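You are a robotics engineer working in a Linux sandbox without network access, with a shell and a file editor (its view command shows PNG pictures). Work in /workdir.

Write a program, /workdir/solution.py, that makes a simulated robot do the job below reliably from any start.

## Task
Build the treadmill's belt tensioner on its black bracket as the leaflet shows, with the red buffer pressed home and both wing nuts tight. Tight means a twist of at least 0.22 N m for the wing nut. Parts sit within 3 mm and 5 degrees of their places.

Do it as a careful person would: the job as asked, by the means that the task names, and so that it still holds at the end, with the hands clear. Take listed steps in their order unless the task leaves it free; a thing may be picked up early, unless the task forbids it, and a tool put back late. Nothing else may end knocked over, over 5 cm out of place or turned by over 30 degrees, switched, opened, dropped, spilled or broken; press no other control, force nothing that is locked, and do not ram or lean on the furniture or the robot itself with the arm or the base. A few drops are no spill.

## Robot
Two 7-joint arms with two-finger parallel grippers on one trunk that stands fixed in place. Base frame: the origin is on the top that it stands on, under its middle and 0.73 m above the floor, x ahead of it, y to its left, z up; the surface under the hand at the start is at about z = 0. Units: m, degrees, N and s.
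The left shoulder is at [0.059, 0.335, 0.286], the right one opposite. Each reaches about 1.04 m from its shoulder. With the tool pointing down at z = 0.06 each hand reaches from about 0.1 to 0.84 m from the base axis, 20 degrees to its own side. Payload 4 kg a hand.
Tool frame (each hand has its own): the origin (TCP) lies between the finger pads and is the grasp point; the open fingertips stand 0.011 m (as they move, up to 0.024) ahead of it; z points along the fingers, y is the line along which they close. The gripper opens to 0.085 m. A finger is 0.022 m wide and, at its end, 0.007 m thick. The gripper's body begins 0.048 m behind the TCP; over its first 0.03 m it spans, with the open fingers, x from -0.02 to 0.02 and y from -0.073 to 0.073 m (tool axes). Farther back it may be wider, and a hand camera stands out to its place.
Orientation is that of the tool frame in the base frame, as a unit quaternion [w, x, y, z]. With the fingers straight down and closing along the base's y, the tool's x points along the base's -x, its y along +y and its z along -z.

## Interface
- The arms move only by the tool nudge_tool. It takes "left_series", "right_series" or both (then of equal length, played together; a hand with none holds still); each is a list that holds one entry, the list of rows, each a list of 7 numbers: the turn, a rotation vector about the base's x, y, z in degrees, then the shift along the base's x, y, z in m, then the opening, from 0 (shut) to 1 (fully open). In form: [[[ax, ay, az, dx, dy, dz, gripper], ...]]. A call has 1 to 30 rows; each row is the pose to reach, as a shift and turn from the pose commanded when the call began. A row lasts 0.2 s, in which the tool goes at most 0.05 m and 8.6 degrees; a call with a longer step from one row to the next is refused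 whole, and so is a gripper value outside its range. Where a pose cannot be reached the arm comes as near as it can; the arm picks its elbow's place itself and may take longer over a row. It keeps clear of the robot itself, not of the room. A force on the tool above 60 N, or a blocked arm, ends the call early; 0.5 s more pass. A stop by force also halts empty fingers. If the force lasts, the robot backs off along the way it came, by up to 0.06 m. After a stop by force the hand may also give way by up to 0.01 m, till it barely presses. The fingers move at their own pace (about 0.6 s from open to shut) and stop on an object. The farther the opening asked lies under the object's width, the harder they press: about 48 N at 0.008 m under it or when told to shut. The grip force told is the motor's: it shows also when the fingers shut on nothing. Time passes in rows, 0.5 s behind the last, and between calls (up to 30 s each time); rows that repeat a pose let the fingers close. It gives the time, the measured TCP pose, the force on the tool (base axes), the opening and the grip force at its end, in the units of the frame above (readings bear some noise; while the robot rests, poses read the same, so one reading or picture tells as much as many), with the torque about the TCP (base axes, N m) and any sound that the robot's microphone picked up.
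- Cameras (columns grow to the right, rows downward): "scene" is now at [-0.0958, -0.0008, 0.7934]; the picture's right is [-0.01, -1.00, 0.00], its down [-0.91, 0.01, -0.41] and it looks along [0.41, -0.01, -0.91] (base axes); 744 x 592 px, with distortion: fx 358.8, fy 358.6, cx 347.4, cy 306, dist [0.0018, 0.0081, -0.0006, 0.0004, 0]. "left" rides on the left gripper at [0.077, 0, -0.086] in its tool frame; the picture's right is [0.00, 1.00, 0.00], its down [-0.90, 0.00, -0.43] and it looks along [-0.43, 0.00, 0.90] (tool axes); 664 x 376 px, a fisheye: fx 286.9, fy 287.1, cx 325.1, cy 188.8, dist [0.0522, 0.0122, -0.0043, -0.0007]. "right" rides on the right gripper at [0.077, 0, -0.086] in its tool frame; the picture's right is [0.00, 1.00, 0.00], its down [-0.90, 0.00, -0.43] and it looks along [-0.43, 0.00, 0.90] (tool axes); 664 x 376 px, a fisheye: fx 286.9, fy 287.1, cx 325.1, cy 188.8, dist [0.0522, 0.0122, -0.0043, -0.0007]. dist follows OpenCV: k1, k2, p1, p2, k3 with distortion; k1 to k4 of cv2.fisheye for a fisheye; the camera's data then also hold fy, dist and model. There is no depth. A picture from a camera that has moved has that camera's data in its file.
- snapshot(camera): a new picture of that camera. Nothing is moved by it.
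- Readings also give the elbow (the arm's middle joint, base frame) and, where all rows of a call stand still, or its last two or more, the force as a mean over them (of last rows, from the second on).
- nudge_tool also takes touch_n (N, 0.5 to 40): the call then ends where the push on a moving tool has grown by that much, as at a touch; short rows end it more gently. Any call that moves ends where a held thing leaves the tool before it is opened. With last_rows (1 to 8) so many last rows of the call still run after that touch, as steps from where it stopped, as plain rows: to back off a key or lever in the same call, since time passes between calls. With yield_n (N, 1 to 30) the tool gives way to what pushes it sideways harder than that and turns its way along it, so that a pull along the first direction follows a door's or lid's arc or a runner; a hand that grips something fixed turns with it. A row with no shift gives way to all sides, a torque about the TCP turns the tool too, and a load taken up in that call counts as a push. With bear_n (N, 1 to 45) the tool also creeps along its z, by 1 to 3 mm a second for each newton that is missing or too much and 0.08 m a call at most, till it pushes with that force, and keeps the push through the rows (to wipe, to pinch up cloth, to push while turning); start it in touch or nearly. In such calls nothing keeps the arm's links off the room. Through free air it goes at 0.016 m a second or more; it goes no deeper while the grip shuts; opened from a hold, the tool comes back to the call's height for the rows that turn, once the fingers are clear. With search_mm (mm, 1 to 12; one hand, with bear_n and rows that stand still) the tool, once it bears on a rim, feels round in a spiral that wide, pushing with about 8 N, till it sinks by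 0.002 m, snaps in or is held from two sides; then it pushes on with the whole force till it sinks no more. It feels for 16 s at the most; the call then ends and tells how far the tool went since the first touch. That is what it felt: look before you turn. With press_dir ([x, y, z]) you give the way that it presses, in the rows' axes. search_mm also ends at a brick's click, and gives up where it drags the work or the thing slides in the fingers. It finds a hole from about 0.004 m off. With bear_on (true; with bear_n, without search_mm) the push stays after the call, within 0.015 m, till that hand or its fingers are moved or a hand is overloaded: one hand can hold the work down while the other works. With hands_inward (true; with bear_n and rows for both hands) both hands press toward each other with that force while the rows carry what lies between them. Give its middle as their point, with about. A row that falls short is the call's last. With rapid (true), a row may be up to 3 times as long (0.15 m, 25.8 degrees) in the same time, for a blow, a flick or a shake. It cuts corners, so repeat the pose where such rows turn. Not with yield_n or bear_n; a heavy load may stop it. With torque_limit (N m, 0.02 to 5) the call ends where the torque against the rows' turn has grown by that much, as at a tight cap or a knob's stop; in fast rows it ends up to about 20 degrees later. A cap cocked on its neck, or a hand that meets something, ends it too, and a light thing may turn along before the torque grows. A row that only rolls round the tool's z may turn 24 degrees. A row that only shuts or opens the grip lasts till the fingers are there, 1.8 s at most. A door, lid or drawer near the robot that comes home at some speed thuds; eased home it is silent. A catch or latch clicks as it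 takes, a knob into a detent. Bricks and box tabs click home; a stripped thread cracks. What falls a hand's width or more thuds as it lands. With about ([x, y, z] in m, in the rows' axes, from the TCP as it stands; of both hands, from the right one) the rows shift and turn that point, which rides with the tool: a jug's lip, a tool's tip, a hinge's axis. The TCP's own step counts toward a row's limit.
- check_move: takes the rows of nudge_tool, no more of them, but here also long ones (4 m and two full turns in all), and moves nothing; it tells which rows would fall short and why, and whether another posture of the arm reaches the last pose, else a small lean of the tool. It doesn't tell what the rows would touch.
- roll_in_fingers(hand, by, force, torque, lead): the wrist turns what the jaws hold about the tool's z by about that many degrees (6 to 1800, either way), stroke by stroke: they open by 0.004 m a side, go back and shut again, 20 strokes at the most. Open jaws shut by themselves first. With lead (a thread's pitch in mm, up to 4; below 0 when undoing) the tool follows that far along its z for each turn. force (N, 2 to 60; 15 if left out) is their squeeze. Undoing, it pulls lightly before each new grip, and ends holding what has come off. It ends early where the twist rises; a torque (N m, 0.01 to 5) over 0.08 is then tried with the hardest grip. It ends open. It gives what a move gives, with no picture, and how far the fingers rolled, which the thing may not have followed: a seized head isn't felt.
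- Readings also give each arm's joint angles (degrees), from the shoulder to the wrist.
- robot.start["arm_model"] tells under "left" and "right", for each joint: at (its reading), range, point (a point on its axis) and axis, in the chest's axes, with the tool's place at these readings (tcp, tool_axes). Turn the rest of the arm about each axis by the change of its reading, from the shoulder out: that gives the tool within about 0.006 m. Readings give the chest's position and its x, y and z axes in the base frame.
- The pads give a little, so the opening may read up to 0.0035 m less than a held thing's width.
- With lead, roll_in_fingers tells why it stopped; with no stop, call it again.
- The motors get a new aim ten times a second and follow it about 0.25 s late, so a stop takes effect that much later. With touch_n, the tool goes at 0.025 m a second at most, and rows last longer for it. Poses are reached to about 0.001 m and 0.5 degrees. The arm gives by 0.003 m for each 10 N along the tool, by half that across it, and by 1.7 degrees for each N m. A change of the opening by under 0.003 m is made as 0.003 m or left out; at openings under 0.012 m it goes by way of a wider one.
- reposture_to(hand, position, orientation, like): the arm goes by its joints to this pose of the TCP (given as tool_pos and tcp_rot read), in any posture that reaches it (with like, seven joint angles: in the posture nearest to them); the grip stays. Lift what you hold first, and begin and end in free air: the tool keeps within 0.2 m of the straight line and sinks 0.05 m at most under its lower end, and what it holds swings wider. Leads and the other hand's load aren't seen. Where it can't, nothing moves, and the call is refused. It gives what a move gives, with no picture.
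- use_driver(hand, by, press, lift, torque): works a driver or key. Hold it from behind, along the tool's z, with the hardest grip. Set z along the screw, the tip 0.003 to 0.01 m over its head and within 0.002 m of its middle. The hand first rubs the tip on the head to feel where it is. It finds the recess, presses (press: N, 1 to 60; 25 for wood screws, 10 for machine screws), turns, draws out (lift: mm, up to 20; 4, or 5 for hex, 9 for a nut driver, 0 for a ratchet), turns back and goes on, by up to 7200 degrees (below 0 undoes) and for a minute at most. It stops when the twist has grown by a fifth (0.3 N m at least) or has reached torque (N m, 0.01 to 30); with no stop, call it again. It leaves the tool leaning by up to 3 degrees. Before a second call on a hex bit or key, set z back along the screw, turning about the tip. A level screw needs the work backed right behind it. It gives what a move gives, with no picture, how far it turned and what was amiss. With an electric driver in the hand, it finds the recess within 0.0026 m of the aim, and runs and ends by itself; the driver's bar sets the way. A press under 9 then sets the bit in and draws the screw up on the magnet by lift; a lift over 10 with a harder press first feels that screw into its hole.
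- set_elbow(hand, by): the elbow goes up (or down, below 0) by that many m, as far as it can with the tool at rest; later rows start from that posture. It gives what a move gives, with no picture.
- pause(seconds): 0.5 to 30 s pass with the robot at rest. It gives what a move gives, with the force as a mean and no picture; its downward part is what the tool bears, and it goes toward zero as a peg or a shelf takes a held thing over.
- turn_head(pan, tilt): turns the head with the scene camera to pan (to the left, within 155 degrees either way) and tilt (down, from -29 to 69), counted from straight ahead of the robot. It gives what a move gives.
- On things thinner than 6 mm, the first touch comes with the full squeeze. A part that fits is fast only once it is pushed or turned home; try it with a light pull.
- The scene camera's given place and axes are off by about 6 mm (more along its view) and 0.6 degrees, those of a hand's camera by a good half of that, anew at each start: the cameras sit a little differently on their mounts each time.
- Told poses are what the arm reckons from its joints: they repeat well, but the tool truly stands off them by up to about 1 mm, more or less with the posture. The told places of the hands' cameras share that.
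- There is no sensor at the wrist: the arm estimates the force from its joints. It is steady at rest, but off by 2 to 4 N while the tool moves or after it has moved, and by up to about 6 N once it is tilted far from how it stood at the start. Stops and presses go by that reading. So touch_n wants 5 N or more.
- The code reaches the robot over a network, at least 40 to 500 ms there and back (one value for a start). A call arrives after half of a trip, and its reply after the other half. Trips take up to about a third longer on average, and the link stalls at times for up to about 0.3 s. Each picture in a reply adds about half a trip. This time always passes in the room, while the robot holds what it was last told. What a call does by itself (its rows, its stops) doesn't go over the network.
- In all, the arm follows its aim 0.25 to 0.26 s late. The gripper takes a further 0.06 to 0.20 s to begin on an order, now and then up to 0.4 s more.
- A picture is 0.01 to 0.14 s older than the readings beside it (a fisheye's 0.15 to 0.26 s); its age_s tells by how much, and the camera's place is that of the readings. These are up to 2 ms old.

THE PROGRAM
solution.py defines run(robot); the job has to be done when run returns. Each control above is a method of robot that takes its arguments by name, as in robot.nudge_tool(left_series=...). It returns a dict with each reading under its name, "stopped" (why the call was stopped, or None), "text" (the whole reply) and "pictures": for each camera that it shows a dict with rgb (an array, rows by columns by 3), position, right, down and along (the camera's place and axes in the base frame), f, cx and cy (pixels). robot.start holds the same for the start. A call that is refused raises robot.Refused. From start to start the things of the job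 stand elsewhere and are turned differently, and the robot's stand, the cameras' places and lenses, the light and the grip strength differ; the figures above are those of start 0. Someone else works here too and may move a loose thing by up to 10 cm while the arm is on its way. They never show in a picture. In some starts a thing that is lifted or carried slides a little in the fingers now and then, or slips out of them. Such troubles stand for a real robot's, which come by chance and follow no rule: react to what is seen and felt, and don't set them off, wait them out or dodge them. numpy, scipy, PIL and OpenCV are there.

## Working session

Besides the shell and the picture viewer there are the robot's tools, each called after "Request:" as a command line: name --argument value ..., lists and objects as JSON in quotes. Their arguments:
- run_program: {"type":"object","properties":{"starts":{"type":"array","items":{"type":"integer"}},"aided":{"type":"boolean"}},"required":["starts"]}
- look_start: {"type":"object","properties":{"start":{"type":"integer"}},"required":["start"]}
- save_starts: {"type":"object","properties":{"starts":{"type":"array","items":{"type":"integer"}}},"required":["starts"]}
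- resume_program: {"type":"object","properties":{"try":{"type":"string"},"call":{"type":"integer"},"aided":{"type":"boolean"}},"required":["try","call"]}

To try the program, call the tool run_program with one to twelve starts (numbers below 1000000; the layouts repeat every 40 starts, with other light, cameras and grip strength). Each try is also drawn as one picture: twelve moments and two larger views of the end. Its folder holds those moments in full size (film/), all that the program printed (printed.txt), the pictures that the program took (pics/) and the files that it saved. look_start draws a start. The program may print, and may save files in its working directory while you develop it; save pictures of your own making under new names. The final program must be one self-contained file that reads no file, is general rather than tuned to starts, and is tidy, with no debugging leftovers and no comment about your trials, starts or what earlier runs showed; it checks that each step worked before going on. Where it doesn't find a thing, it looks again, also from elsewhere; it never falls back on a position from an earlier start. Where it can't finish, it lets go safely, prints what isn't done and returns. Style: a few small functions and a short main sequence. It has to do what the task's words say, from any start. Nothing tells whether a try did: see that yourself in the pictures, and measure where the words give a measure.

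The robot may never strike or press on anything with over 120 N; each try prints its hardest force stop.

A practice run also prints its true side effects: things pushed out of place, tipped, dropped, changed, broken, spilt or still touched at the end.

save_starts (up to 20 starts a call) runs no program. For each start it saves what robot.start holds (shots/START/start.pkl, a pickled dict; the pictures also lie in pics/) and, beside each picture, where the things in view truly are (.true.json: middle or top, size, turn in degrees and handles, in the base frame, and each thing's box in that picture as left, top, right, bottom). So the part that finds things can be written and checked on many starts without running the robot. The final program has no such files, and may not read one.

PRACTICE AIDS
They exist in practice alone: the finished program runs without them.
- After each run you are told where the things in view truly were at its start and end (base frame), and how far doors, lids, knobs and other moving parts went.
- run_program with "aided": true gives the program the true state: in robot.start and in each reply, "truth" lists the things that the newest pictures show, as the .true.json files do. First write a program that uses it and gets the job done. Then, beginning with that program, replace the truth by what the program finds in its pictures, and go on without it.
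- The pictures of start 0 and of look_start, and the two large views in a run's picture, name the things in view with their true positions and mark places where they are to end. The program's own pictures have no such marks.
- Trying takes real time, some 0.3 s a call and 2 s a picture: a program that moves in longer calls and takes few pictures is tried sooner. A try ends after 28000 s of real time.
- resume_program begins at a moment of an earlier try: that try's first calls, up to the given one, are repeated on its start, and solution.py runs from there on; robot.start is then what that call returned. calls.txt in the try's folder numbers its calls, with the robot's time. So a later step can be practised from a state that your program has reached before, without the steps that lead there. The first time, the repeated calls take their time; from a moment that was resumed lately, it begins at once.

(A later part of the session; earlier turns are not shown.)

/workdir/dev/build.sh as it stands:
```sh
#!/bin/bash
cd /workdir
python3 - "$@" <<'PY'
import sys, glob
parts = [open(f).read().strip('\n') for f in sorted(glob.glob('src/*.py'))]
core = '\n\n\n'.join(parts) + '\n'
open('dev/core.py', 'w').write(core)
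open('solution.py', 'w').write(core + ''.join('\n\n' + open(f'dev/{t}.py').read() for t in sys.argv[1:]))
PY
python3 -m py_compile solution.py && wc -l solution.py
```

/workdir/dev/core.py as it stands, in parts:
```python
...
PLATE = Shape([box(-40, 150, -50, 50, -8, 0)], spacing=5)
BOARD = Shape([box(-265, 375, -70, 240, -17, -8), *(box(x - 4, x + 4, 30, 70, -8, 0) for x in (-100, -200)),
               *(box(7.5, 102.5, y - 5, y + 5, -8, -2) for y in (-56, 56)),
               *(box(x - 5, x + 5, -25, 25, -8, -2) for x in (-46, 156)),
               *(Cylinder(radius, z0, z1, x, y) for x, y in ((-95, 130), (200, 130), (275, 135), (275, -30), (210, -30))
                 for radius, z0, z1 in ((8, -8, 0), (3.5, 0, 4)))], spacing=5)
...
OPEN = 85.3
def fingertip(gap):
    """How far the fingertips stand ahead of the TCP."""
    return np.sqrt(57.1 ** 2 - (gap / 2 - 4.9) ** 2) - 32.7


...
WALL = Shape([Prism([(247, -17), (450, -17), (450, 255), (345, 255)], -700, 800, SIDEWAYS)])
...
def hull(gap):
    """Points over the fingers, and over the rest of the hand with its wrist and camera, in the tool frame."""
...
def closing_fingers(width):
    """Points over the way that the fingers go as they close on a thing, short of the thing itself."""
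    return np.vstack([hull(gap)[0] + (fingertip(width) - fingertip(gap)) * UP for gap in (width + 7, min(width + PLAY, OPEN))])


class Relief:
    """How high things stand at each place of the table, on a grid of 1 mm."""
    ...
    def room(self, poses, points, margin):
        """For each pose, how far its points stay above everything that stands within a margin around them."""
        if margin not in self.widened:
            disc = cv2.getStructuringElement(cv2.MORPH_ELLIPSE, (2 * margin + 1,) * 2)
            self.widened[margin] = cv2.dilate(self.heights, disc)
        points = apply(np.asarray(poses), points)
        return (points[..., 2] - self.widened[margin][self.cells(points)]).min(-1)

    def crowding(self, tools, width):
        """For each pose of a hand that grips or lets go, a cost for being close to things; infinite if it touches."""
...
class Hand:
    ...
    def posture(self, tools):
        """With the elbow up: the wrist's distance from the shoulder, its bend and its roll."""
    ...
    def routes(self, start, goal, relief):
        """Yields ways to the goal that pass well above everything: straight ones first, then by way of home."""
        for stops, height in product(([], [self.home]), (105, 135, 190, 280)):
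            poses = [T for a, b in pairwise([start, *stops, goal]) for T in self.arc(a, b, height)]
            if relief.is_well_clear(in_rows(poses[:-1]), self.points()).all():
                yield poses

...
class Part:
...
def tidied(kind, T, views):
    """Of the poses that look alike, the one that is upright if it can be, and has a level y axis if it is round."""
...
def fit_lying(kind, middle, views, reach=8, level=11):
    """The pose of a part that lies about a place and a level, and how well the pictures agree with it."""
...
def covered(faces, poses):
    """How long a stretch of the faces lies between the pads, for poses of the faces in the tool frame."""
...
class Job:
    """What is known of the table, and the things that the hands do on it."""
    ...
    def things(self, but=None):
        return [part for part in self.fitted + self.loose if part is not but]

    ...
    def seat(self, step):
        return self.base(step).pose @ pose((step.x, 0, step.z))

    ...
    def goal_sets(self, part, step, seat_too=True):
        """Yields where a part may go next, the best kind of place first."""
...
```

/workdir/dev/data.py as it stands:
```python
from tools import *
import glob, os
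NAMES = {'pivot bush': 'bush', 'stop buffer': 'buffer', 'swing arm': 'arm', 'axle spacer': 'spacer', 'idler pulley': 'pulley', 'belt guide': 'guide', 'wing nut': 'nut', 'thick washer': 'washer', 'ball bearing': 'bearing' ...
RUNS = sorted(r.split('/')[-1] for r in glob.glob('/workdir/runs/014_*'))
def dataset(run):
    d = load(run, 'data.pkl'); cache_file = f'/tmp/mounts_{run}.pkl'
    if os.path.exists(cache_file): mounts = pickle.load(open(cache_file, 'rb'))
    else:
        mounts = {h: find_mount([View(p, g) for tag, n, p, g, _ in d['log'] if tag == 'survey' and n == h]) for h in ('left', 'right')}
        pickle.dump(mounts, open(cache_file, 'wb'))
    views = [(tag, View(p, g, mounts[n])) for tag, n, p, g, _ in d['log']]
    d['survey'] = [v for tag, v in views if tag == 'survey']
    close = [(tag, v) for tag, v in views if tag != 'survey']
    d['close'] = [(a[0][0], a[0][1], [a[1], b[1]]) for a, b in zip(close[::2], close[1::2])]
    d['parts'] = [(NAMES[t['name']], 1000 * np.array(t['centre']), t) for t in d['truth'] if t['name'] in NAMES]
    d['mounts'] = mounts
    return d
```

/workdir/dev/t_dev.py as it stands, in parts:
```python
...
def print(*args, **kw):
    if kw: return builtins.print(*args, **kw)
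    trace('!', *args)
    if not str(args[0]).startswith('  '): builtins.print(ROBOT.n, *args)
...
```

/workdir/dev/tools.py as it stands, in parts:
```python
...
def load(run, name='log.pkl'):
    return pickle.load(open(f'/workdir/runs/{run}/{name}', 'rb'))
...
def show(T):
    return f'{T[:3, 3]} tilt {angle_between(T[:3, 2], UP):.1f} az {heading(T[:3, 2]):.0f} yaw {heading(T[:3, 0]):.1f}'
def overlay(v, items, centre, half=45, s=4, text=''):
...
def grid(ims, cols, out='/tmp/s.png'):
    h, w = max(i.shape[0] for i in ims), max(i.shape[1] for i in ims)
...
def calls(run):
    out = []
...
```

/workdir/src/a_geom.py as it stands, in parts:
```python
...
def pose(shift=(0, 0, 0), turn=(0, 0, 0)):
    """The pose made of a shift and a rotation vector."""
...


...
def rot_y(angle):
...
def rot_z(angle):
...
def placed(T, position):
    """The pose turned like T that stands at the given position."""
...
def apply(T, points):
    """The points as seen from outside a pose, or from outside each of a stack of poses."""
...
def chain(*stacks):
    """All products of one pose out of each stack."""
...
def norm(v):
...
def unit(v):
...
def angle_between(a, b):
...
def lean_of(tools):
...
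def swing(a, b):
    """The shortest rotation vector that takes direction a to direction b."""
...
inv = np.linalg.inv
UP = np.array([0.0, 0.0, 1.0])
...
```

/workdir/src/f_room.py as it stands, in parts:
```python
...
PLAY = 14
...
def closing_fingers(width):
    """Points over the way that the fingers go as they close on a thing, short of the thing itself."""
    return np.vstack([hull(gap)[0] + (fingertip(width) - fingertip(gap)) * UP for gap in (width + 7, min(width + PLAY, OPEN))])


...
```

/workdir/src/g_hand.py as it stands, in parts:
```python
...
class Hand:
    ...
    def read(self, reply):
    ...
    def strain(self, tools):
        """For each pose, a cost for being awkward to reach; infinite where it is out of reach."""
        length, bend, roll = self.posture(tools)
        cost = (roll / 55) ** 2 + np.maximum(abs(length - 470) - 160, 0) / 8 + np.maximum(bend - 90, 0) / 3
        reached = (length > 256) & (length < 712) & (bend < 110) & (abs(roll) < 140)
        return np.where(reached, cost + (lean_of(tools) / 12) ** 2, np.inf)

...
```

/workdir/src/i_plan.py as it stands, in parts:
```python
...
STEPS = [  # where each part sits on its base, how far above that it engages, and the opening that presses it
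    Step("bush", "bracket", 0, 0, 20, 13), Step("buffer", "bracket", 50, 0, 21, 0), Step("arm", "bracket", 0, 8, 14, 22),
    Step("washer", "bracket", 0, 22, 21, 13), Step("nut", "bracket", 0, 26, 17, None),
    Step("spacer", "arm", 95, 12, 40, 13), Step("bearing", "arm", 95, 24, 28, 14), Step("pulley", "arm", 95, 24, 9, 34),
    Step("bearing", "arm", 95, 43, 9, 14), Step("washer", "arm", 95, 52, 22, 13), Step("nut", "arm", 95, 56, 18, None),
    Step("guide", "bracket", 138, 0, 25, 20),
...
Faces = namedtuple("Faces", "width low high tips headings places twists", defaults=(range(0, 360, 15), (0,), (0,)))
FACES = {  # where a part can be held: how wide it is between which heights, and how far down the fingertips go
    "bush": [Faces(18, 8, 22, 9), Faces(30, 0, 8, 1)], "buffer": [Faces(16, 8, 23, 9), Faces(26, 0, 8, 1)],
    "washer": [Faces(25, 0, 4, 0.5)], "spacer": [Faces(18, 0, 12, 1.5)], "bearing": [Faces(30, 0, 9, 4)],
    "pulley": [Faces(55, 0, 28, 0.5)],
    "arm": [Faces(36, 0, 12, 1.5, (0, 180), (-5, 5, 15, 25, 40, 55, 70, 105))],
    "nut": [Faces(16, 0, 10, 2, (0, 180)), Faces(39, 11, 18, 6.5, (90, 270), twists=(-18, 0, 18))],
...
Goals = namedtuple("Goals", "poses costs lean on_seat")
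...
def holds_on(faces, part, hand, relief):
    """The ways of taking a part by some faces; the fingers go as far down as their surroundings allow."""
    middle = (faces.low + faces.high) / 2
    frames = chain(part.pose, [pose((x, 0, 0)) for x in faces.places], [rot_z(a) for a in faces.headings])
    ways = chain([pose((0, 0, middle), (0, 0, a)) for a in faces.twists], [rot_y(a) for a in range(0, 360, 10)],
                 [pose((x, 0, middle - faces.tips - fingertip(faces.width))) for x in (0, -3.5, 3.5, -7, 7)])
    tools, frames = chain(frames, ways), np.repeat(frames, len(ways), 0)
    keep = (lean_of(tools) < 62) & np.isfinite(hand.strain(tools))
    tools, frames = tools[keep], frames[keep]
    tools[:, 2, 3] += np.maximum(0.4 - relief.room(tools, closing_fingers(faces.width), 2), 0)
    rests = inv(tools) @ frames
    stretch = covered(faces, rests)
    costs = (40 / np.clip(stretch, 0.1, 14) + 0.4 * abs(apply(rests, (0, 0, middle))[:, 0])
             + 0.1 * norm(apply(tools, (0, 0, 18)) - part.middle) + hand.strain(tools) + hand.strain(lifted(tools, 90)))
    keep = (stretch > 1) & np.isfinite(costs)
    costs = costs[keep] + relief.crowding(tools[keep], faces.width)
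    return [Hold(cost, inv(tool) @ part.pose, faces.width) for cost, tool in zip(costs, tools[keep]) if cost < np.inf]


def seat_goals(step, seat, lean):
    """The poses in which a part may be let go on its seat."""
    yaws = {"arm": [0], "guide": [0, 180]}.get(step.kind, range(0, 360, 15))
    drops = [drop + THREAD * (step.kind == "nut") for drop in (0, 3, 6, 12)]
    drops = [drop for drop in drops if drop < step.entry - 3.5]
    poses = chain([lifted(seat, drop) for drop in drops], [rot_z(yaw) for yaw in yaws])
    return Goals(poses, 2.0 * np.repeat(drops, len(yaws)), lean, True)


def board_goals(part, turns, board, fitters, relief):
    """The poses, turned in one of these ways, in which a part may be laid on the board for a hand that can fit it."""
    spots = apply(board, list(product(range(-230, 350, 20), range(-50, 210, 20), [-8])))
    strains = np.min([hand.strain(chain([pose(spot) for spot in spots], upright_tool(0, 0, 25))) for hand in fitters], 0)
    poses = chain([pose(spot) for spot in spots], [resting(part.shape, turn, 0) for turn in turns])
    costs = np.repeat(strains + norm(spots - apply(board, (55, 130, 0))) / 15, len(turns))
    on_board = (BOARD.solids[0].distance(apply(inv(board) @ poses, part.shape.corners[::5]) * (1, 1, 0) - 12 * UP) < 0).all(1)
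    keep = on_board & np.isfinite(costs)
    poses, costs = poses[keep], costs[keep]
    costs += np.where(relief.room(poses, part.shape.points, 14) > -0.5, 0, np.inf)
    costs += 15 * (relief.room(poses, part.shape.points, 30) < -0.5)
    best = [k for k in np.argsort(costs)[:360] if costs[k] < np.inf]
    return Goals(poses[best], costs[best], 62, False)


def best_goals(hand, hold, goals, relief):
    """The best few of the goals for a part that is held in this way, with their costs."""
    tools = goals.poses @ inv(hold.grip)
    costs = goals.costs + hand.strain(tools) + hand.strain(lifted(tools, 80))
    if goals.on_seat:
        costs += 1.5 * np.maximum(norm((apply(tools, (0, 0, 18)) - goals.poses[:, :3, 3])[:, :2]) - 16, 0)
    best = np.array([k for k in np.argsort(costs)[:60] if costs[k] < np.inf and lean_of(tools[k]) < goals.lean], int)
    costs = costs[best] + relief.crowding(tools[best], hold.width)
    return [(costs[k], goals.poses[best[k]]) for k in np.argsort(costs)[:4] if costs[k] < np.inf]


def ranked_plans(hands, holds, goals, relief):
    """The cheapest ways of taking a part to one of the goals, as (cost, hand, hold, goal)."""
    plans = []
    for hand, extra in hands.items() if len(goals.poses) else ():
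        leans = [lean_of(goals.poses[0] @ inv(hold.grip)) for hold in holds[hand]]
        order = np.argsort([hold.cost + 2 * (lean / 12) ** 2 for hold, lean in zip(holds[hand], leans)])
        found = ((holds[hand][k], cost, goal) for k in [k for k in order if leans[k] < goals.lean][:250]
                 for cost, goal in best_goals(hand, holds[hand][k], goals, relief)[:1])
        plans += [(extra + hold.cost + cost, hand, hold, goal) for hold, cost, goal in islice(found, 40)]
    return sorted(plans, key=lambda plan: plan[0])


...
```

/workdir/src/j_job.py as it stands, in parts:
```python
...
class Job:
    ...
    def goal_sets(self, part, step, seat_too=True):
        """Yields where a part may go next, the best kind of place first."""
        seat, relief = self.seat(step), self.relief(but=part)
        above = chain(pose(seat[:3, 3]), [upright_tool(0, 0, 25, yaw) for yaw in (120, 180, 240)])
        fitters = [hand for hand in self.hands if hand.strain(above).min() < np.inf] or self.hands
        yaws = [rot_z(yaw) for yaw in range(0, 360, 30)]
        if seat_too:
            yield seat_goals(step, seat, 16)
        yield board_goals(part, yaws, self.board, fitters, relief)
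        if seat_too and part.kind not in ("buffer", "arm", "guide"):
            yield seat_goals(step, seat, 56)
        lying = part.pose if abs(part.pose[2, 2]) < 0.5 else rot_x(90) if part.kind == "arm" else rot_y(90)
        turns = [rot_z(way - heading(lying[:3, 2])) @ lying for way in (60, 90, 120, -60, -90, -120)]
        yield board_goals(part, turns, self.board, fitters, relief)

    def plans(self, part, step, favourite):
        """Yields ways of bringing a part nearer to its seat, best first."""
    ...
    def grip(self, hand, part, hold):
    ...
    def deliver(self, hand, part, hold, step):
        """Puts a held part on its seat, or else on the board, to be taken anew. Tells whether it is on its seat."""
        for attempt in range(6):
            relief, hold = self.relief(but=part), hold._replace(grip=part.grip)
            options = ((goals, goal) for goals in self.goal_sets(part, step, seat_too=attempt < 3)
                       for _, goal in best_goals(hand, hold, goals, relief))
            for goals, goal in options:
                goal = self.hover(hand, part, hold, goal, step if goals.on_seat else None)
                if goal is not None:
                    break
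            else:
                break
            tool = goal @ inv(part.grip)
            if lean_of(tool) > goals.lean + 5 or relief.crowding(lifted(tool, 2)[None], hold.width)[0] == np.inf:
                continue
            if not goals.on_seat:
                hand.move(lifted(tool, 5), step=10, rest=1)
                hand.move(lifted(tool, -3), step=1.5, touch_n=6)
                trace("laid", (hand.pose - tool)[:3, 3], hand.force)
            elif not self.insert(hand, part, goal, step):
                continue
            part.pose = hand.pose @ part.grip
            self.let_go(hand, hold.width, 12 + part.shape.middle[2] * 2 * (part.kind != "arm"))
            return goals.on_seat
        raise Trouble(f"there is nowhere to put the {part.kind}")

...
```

```bash
cd /workdir && python3 - <<'E'
p='src/i_plan.py'; s=open(p).read()
s=s.replace('"bearing": [Faces(30, 0, 9, 4)]','"bearing": [Faces(30, 0, 9, 5)]')
s=s.replace("for drop in (0, 3, 6, 12)]","for drop in (0, 2, 4.5, 8, 12)]")
open(p,'w').write(s)
p='src/g_hand.py'; s=open(p).read()
s=s.replace("cost + (lean_of(tools) / 12) ** 2, np.inf)","cost + lean_of(tools) / 8 + (lean_of(tools) / 14) ** 2, np.inf)")
open(p,'w').write(s)
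E
dev/build.sh t_log t_dev
cat > dev/e5.py <<'E'
from data import *
def setup(run):
    d=dataset(run)
    class R: start=calls(run)[0][2]
    job=Job(R); job.board=d['board']; job.ground=Relief([(s,job.board) for s in (BOARD,PLATE,WALL)],job.ground); job.fitted=[Part('bracket',job.board)]
    f=f'/tmp/loose_{run}.pkl'
    if os.path.exists(f): L=pickle.load(open(f,'rb'))
    else:
        L=[]
        for k,c,vs in d['close']:
            if k!='bracket':
                T,q=fit_lying(k,c,vs); L.append((k,tidied(k,T,vs+d['survey'])))
        pickle.dump(L,open(f,'wb'))
    job.loose=[Part(k,T) for k,T in L]
    return job
def upto(job,n):
    for step in STEPS[:n]:
        part=min((p for p in job.loose if p.kind==step.kind),key=lambda p:norm(p.middle-job.seat(step)[:3,3]))
        part.pose=job.seat(step); job.loose.remove(part); job.fitted.append(part)
    step=STEPS[n]
    return step,min((p for p in job.loose if p.kind==step.kind),key=lambda p:norm(p.middle-job.seat(step)[:3,3]))
if __name__=='__main__':
  for a in sys.argv[1:]:
    st,n=a.split(':'); job=setup(f'014_start{st}'); step,part=upto(job,int(n))
    print(a,'board',show(job.board),'part',part.kind,show(part.pose))
    relief=job.relief()
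    holds={h:[x for f in FACES[part.kind] for x in holds_on(f,part,h,relief)] for h in job.hands}
    for h in holds: 
        print(h.name,len(holds[h]),[(round(x.cost),x.width,round(lean_of(part.pose@inv(x.grip))),round(lean_of(inv(x.grip)))) for x in sorted(holds[h],key=lambda x:lean_of(inv(x.grip)))[:8]])
    for goals in job.goal_sets(part,step):
        P=ranked_plans({h:0 for h in job.hands},holds,goals,job.relief(but=part))
        print(len(goals.poses),len(P),[(round(c),h.name[0],round(lean_of(part.pose@inv(x.grip))),round(lean_of(g@inv(x.grip)))) for c,h,x,g in P[:4]])
E
export OMP_NUM_THREADS=1; dev/py e5.py 47:4 54:4 60:2 69:2 54:5
```

```text
1329 solution.py
47:4 board [250.   5.  17.] tilt 0.0 az 0 yaw -90.0 part nut [394.7  -60.17  16.97] tilt 89.9 az -112 yaw -22.0
right 11 [(60, 39, 20, 70), (45, 39, 10, 80), (38, 39, 10, 80), (27, 39, 3, 90), (29, 39, 3, 90), (28, 39, 3, 90), (30, 39, 3, 90), (30, 39, 3, 90)]
left 22 [(69, 39, 20, 70), (62, 39, 20, 70), (47, 39, 10, 80), (39, 39, 10, 80), (54, 39, 10, 80), (46, 39, 10, 80), (29, 39, 3, 90), (30, 39, 3, 90)]
72 0 []
360 0 []
72 0 []
360 33 [(29, 'r', 3, 3), (30, 'r', 3, 3), (31, 'l', 3, 3), (31, 'r', 3, 3)]
54:4 board [250. -45.  17.] tilt 0.0 az 0 yaw -90.0 part nut [314.94 -72.31  16.99] tilt 87.7 az -20 yaw 70.3
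right 2 [(34, 39, 5, 90), (40, 39, 5, 90)]
left 1 [(32, 39, 5, 90)]
72 0 []
360 0 []
72 0 []
360 3 [(34, 'l', 5, 5), (37, 'r', 5, 5), (43, 'r', 5, 5)]
60:2 board [200.   5.  17.] tilt 0.0 az 0 yaw -90.0 part arm [310.95 213.92  16.44] tilt 24.2 az -76 yaw -166.3
right 0 []
left 0 []
4 0 []
282 0 []
246 0 []
69:2 board [250.   5.  17.] tilt 0.0 az 0 yaw -90.0 part arm [132.71 109.93   4.98] tilt 15.1 az -163 yaw -73.2
right 0 []
left 0 []
4 0 []
211 0 []
213 0 []
54:5 board [250. -45.  17.] tilt 0.0 az 0 yaw -90.0 part spacer [167.16 -17.26   9.  ] tilt 90.0 az -177 yaw 2.9
right 42 [(19, 18, 10, 80), (21, 18, 10, 80), (20, 18, 10, 80), (23, 18, 10, 80), (23, 18, 10, 80), (15, 18, 0, 90), (16, 18, 0, 90), (16, 18, 0, 90)]
left 42 [(20, 18, 10, 80), (21, 18, 10, 80), (21, 18, 10, 80), (24, 18, 10, 80), (24, 18, 10, 80), (15, 18, 0, 90), (17, 18, 0, 90), (17, 18, 0, 90)]
120 0 []
360 0 []
120 0 []
360 80 [(16, 'r', 0, 0), (17, 'l', 0, 0), (18, 'r', 0, 0), (18, 'r', 0, 0)]
```

```bash
cd /workdir && cat > dev/e6.py <<'E'
from e5 import *
ims=[]
for a in sys.argv[1:]:
    st,n=a.split(':'); job=setup(f'014_start{st}'); step,part=upto(job,int(n)); d=dataset(f'014_start{st}')
    k,c,vs=min(d['close'],key=lambda e:norm(e[1]-part.middle)+1000*(e[0]!=part.kind))
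    for v in vs:
        ims.append(overlay(v,[tuple(part)],part.middle,half=140 if k in('arm','guide') else 93,s=2 if k in('arm','guide') else 3,text=a))
grid(ims,4)
E
export OMP_NUM_THREADS=1; dev/py e6.py 47:4 54:4 60:2 69:2
```

```text
(no output)
```

View /tmp/s.png

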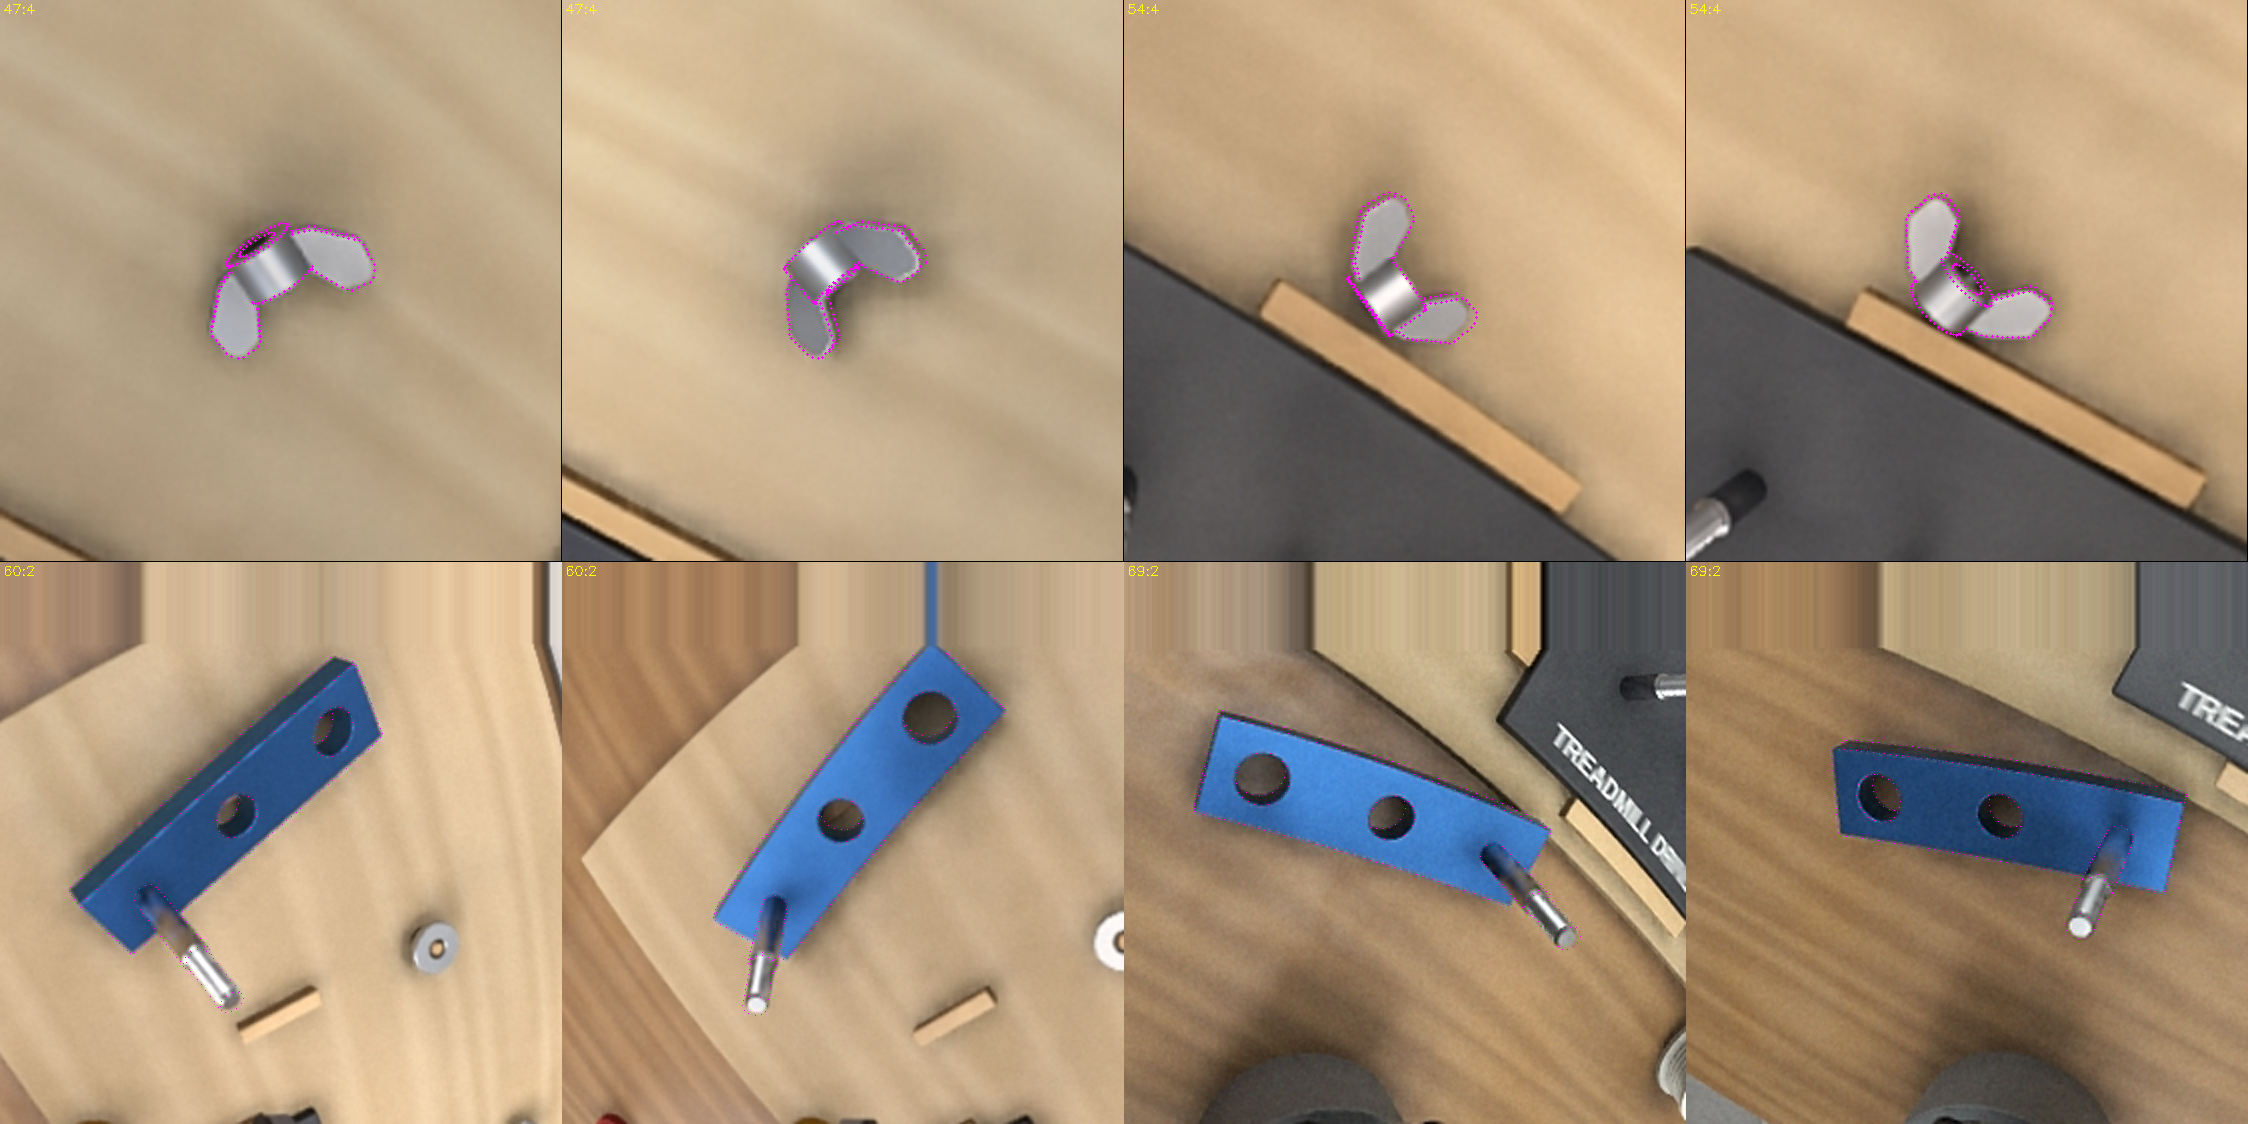

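```bash
cd /workdir && cat > dev/e7.py <<'E'
from e5 import *
st,n=sys.argv[1].split(':'); job=setup(f'014_start{st}'); step,part=upto(job,int(n)); relief=job.relief()
for p in job.things(): print(p.kind,p.middle)
faces=FACES[part.kind][int(sys.argv[2])]
for hand in job.hands:
    middle = (faces.low + faces.high) / 2
    frames = chain(part.pose, [pose((x, 0, 0)) for x in faces.places], [rot_z(a) for a in faces.headings])
    ways = chain([pose((0, 0, middle), (0, 0, a)) for a in faces.twists], [rot_y(a) for a in range(0, 360, 10)],
                 [pose((x, 0, middle - faces.tips - fingertip(faces.width))) for x in (0, -3.5, 3.5, -7, 7)])
    tools, frames = chain(frames, ways), np.repeat(frames, len(ways), 0)
    keep = (lean_of(tools) < 62)&(lean_of(inv(part.pose)@tools)<62)
    tools, frames = tools[keep], frames[keep]
    up=np.maximum(0.4 - relief.room(tools, closing_fingers(faces.width), 2), 0); tools[:, 2, 3] += up
    s=covered(faces,inv(tools)@frames); L,b,r=hand.posture(tools)
    print(hand.name)
    for k in np.argsort(-s)[:12]: print(f'lean {lean_of(tools[k]):.0f} ytilt {tools[k,2,1]:.2f} up {up[k]:.1f} s {s[k]:.1f} L {L[k]:.0f} b {b[k]:.0f} r {r[k]:.0f}',relief.crowding(tools[k:k+1],faces.width),relief.room(tools[k:k+1],hull(faces.width)[1],7))
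E
export OMP_NUM_THREADS=1; dev/py e7.py 47:4 1
```

```text
bracket [250.   -63.02  38.5 ]
bush [250.     4.94  28.  ]
buffer [250.   -45.05  28.5 ]
arm [250.  -42.5  62. ]
washer [250.     4.95  41.  ]
nut [390.94 -69.44  17.  ]
washer [ 379.94 -194.95   21.13]
pulley [ 311.05 -231.95   23.  ]
bearing [ 384.57 -270.06   21.5 ]
guide [ 215.9  -404.62   13.45]
bearing [ 220.05 -269.83   21.5 ]
spacer [134.41 -88.73   6.  ]
nut [449.79  41.93  16.99]
right
lean 60 ytilt 0.05 up 7.5 s 0.8 L 252 b 73 r 97 [inf] [-39.15]
lean 60 ytilt 0.05 up 4.5 s 0.8 L 252 b 73 r 97 [inf] [-41.53]
lean 60 ytilt 0.05 up 10.5 s 0.8 L 251 b 73 r 96 [inf] [-39.06]
lean 60 ytilt 0.05 up 13.5 s 0.8 L 250 b 73 r 96 [inf] [-33.93]
lean 30 ytilt 0.05 up 4.6 s 0.8 L 304 b 26 r 136 [8.] [30.57]
lean 30 ytilt -0.05 up 4.6 s 0.8 L 304 b 26 r -44 [8.] [30.57]
lean 60 ytilt -0.05 up 10.5 s 0.8 L 251 b 73 r -84 [8.] [13.42]
lean 60 ytilt -0.05 up 7.5 s 0.8 L 252 b 73 r -83 [8.] [13.42]
lean 60 ytilt -0.05 up 4.5 s 0.8 L 252 b 73 r -83 [8.] [13.42]
lean 60 ytilt -0.05 up 13.5 s 0.8 L 250 b 73 r -84 [8.] [13.42]
lean 40 ytilt 0.05 up 2.7 s 0.5 L 274 b 42 r 127 [14.] [8.16]
lean 50 ytilt 0.05 up 2.2 s 0.5 L 255 b 59 r 114 [inf] [-15.5]
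left
lean 60 ytilt 0.05 up 7.5 s 0.8 L 716 b 115 r 80 [inf] [-39.15]
lean 60 ytilt 0.05 up 4.5 s 0.8 L 715 b 114 r 80 [inf] [-41.53]
lean 60 ytilt 0.05 up 10.5 s 0.8 L 718 b 115 r 81 [inf] [-39.06]
lean 60 ytilt 0.05 up 13.5 s 0.8 L 719 b 116 r 81 [inf] [-33.93]
lean 30 ytilt 0.05 up 4.6 s 0.8 L 627 b 78 r 62 [8.] [30.57]
lean 30 ytilt -0.05 up 4.6 s 0.8 L 627 b 78 r -118 [8.] [30.57]
lean 60 ytilt -0.05 up 10.5 s 0.8 L 718 b 115 r -99 [8.] [13.42]
lean 60 ytilt -0.05 up 7.5 s 0.8 L 716 b 115 r -100 [8.] [13.42]
lean 60 ytilt -0.05 up 4.5 s 0.8 L 715 b 114 r -100 [8.] [13.42]
lean 60 ytilt -0.05 up 13.5 s 0.8 L 719 b 116 r -99 [8.] [13.42]
lean 40 ytilt 0.05 up 2.7 s 0.5 L 656 b 89 r 65 [14.] [8.16]
lean 50 ytilt 0.05 up 2.2 s 0.5 L 686 b 101 r 70 [inf] [-15.5]
```

```bash
cd /workdir && cp -r src bak/src_ctx4 && python3 - <<'E'
p='src/f_room.py'; s=open(p).read()
s=s.replace("for gap in (width + 7, min(width + PLAY, OPEN))])","for gap in (width + 10, min(width + PLAY, OPEN))])")
open(p,'w').write(s)

p='src/i_plan.py'; s=open(p).read()
s=s.replace("""    tools[:, 2, 3] += np.maximum(0.4 - relief.room(tools, closing_fingers(faces.width), 2), 0)
""","""    upward = UP - tools[:, :3, 1] * tools[:, 2:3, 1]
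    tools[:, :3, 3] += upward / upward[:, 2:] * np.maximum(0.4 - relief.room(tools, closing_fingers(faces.width), 2), 0)[:, None]
""")
s=s.replace("keep = (stretch > 1) &","keep = (stretch > 2) &")
s=s.replace("""    costs = np.repeat(strains + norm(spots - apply(board, (55, 130, 0))) / 15, len(turns))
""","""    costs = np.repeat(strains + norm(spots - apply(board, (55, 130, 0))) / 15, len(turns))
    costs += 0.8 * angle_between(poses[:, :3, 2], UP)
""")
s=s.replace("np.argsort(costs)[:360] if","np.argsort(costs)[:2500] if")
s=s.replace("""    best = np.array([k for k in np.argsort(costs)[:60] if costs[k] < np.inf and lean_of(tools[k]) < goals.lean], int)
    costs = costs[best] + relief.crowding(tools[best], hold.width)
    return [(costs[k], goals.poses[best[k]]) for k in np.argsort(costs)[:4] if costs[k] < np.inf]
""","""    order = np.argsort(costs)
    order = order[np.isfinite(costs[order]) & (lean_of(tools[order]) < goals.lean)]
    for first in range(0, min(len(order), 300), 50):
        some = order[first:first + 50]
        totals = costs[some] + relief.crowding(tools[some], hold.width)
        yield from ((totals[k], goals.poses[some[k]]) for k in np.argsort(totals)[:4] if totals[k] < np.inf)
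""")
s=s.replace("""        leans = [lean_of(goals.poses[0] @ inv(hold.grip)) for hold in holds[hand]]
""","""        leans = [np.degrees(np.arccos(min((goals.poses[:, 2, :3] @ -hold.grip[2, :3]).max(), 1))) for hold in holds[hand]]
""")
s=s.replace("in best_goals(hand, holds[hand][k], goals, relief)[:1])","in islice(best_goals(hand, holds[hand][k], goals, relief), 1))")
s=s.replace("for hold, cost, goal in islice(found, 40)]","for hold, cost, goal in islice(found, 25)]")
s=s.replace("return Goals(poses[best], costs[best], 62, False)","return Goals(poses[best], costs[best], 66, False)")
open(p,'w').write(s)

p='src/j_job.py'; s=open(p).read()
s=s.replace("""        yaws = [rot_z(yaw) for yaw in range(0, 360, 30)]
""","""        righting, yaws = swing(part.pose[:3, 2], UP), [rot_z(yaw) for yaw in range(0, 360, 30)]
        tilts = (0, 14, 27) if norm(righting) > 45 and part.kind != "guide" else (0,)
        upright = chain(yaws, [pose(turn=righting - tilt * unit(righting)) for tilt in tilts], part.pose)
""")
s=s.replace("yield board_goals(part, yaws, self.board, fitters, relief)","yield board_goals(part, upright, self.board, fitters, relief)")
s=s.replace("for _, goal in best_goals(hand, hold, goals, relief))","for _, goal in islice(best_goals(hand, hold, goals, relief), 4))")
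open(p,'w').write(s)
E
dev/build.sh t_log t_dev
cat > dev/e4.py <<'E'
from e5 import *
for run in RUNS[int(sys.argv[1])::int(sys.argv[2])]:
    job=setup(run); s=run[9:]; t0=time.time(); fav=job.hands[1]
    for step in STEPS:
        part=min((p for p in job.loose if p.kind==step.kind),key=lambda p:norm(p.middle-job.seat(step)[:3,3]))
        s+=' | '+step.kind[:3]
        for _ in range(4):
            for cost,hand,hold,goal in job.plans(part,step,fav):
                tool=part.pose@inv(hold.grip); hand.opening=hand.gap=min(hold.width+PLAY,OPEN)
                if next(hand.routes(tool,goal@inv(hold.grip),job.relief(but=part)),None) and next(hand.routes(hand.rest,tool,job.relief()),None): break
            else: s+=' NONE'; break
            fav=hand; seat=norm((goal-job.seat(step))[:2,3])<1
            s+=f" {hand.name[0].upper()}{cost:.0f}"+(f":{lean_of(tool):.0f}>{lean_of(goal@inv(hold.grip)):.0f}" if max(lean_of(tool),lean_of(goal@inv(hold.grip)))>1 else '')+('' if seat else 'b')+(f'^{(goal-job.seat(step))[2,3]:.0f}' if seat and step.kind!='nut' and (goal-job.seat(step))[2,3]>1 else '')
            if not seat and goal[2,2]>.7:
                if goal[2,2]<.99: s+=f't{angle_between(goal[:3,2],UP):.0f}'
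                goal=pose((*goal[:2,3],9),swing(goal[:3,2],UP))@placed(goal,(0,0,0))
            part.pose=tidied(part.kind,goal,[]) if part.kind!='guide' else goal
            if seat: break
        part.pose=job.seat(step); job.loose.remove(part); job.fitted.append(part)
    print(s,f'{time.time()-t0:.0f}s',flush=True)
E
export OMP_NUM_THREADS=1; (dev/py e4.py 0 2 > /tmp/a0.txt 2>&1 & dev/py e4.py 1 2 > /tmp/a1.txt 2>&1; wait); cat /tmp/a0.txt /tmp/a1.txt
```

```text
1336 solution.py
42 | bus L12 | buf R53:10>30b R5 | arm L36 | was L19:2>10 | nut L22 | spa L13 | bea L13 | pul L12 | bea L22^4 | was L19:9>0 | nut L74:40>36bt14 L22 | gui L82:40>50b L9 11s
50 | bus L15 | buf R22 | arm R26:8>10 | was R19:10>0 | nut R80:25>43bt27 R22 | spa R25 | bea L21 | pul L12 | bea L23^4 | was L18:9>0 | nut L77:40>36bt14 L22 | gui L166:30>60b L79:50>40b L6 16s
54 | bus R51:2>30b R12 | buf R5 | arm R13 | was R20:12>0 | nut R115:13>64bt27 R22 | spa R82b R72:20>43bt27 R15 | bea L28:10>10 | pul L14:10>10 | bea R31^4 | was R23:0>10^2 | nut R108:21>56bt14 R22 | gui L94:40>50b L8 18s
63 | bus L24:10>10 | buf L19:10>10 | arm L40:16>20b R26:10>10 | was L36:6>10 | nut L80:30>33bt27 L35:10>10 | spa R62:10>30b R12 | bea R13 | pul R13 | bea R22^4 | was R17:5>0 | nut R80:30>33bt27 R29:10>10 | gui R16:10>10 11s
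70 | bus R50:27>10^2 | buf R5 | arm R17:5>0 | was R19:10>0 | nut R78:36>33bt27 R22 | spa L24 | bea L16 | pul L12 | bea R32^4 | was R22:1>10^2 | nut R71:40>36bt14 R22 | gui R23:10>10 9s
77 | bus R44:23>10 | buf R10 | arm L77:10>10 | was L18:9>0 | nut L96b L74:40>23bt27 L22 | spa L75:30>33bt27 L12 | bea L41:10>10 | pul L12 | bea R35^4 | was R23:1>10^2 | nut R75:30>33bt27 R26 | gui R22:10>10b L14 14s
47 | bus L15 | buf R13 | arm R21 | was R18:9>0 | nut L113:3>63bt27 L22 | spa L12 | bea L15 | pul L13 | bea R30^4 | was R20:10>0 | nut L103:2>2b L85:2>2b L85:2>2b L85:2>2b | gui R98:38>60b R11 14s
51 | bus R27:9>10 | buf R21 | arm R19:10>10 | was R21:10>0 | nut R81:32>33bt27 R22 | spa R14 | bea L21 | pul L20:0>10 | bea L22^4 | was L18:8>0 | nut L80:27>43bt27 L22 | gui L9 10s
60 | bus L14:10>10 | buf R13 | arm NONE | was R19:10>0 | nut R75:32>33bt27 R22 | spa L21 | bea L16 | pul L12 | bea L33^4 | was L18:9>0 | nut L75:40>36bt14 L22 | gui R61:30>30b L15 11s
69 | bus R22 | buf R39:0>30b R6 | arm R59:25>20b R17 | was R19:10>0 | nut R76:23>43bt27 R22 | spa R15 | bea L23 | pul L21:2>10 | bea R30^4 | was R20:10>0 | nut R89b R75:30>46bt14 R22 | gui R20 14s
75 | bus R17 | buf R5 | arm L35 | was L19:1>10 | nut L103:10>10b L70:30>33bt27 L22 | spa L14:5>0 | bea L13 | pul L12 | bea L24^4 | was L18:8>0 | nut R98:10>53bt27 R22 | gui R6 10s
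79 | bus R24 | buf R9 | arm R15:7>0 | was R19:10>0 | nut L91:30>33bt27 L21 | spa L18 | bea L30:10>10 | pul L18:10>10 | bea R35^4 | was R23:2>10^2 | nut R78:40>36bt14 R26 | gui R54:30>30b L16 11s
```

```bash
cd /workdir && cat > dev/e8.py <<'E'
from e5 import *
for run in RUNS[:6]:
    job=setup(run); d=dataset(run)
    for p in job.loose:
        if p.kind in sys.argv[1:]:
            k,c,t=min(d['parts'],key=lambda e:norm(e[1]-p.middle))
            print(run[9:],p.kind,show(p.pose),p.middle-c,{k:v for k,v in t.items() if k not in('name','centre','box')})
E
export OMP_NUM_THREADS=1; dev/py e8.py washer; dev/py e6.py 42:3 42:9 50:3 50:9
```

```text
42 washer [380.32 -94.35  15.82] tilt 9.5 az -141 yaw 38.9 [ 0.1   0.47 -1.2 ] {'size': [0.025, 0.025, 0.004], 'yaw': -90.0, 'tilt': 0, 'foot_top_z': [0.017, 0.021]}
42 washer [380.14 199.95  15.41] tilt 8.5 az 151 yaw -28.9 [-0.07  0.07 -1.6 ] {'size': [0.025, 0.025, 0.004], 'yaw': -90.0, 'tilt': 0, 'foot_top_z': [0.017, 0.021]}
47 washer [ 380.2  -194.8    19.15] tilt 10.0 az -152 yaw 28.5 [-0.06  0.05  2.13] {'size': [0.025, 0.025, 0.004], 'yaw': -90.0, 'tilt': 0, 'foot_top_z': [0.017, 0.021]}
47 washer [380.7  100.46  15.62] tilt 8.9 az 146 yaw -34.3 [ 0.48  0.6  -1.4 ] {'size': [0.025, 0.025, 0.004], 'yaw': -90.0, 'tilt': 0, 'foot_top_z': [0.017, 0.021]}
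50 washer [ 329.95 -144.67   15.9 ] tilt 9.1 az -146 yaw 33.5 [-0.27  0.18 -1.12] {'size': [0.025, 0.025, 0.004], 'yaw': -90.0, 'tilt': 0, 'foot_top_z': [0.017, 0.021]}
50 washer [330.42 149.37  15.67] tilt 9.7 az 147 yaw -32.7 [ 0.17 -0.47 -1.35] {'size': [0.025, 0.025, 0.004], 'yaw': -90.0, 'tilt': 0, 'foot_top_z': [0.017, 0.021]}
51 washer [379.82 -93.95  15.56] tilt 8.4 az -151 yaw 29.2 [-0.39  0.94 -1.45] {'size': [0.025, 0.025, 0.004], 'yaw': -90.0, 'tilt': 0, 'foot_top_z': [0.017, 0.021]}
51 washer [380.52 199.66  19.06] tilt 9.6 az 145 yaw -35.1 [ 0.28 -0.17  2.04] {'size': [0.025, 0.025, 0.004], 'yaw': -90.0, 'tilt': 0, 'foot_top_z': [0.017, 0.021]}
54 washer [ 379.06 -243.68   15.26] tilt 10.3 az -144 yaw 36.2 [-1.19  1.14 -1.77] {'size': [0.025, 0.025, 0.004], 'yaw': -90.0, 'tilt': 0, 'foot_top_z': [0.017, 0.021]}
54 washer [381.44  50.    16.01] tilt 12.1 az 141 yaw -38.6 [ 1.15  0.24 -1.02] {'size': [0.025, 0.025, 0.004], 'yaw': -90.0, 'tilt': 0, 'foot_top_z': [0.017, 0.021]}
60 washer [ 330.55 -194.85   15.64] tilt 9.2 az 179 yaw -1.1 [ 0.28  0.16 -1.38] {'size': [0.025, 0.025, 0.004], 'yaw': -90.0, 'tilt': 0, 'foot_top_z': [0.017, 0.021]}
60 washer [331.45  99.53  19.22] tilt 10.3 az 146 yaw -34.0 [ 1.19 -0.3   2.2 ] {'size': [0.025, 0.025, 0.004], 'yaw': -90.0, 'tilt': 0, 'foot_top_z': [0.017, 0.021]}
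```

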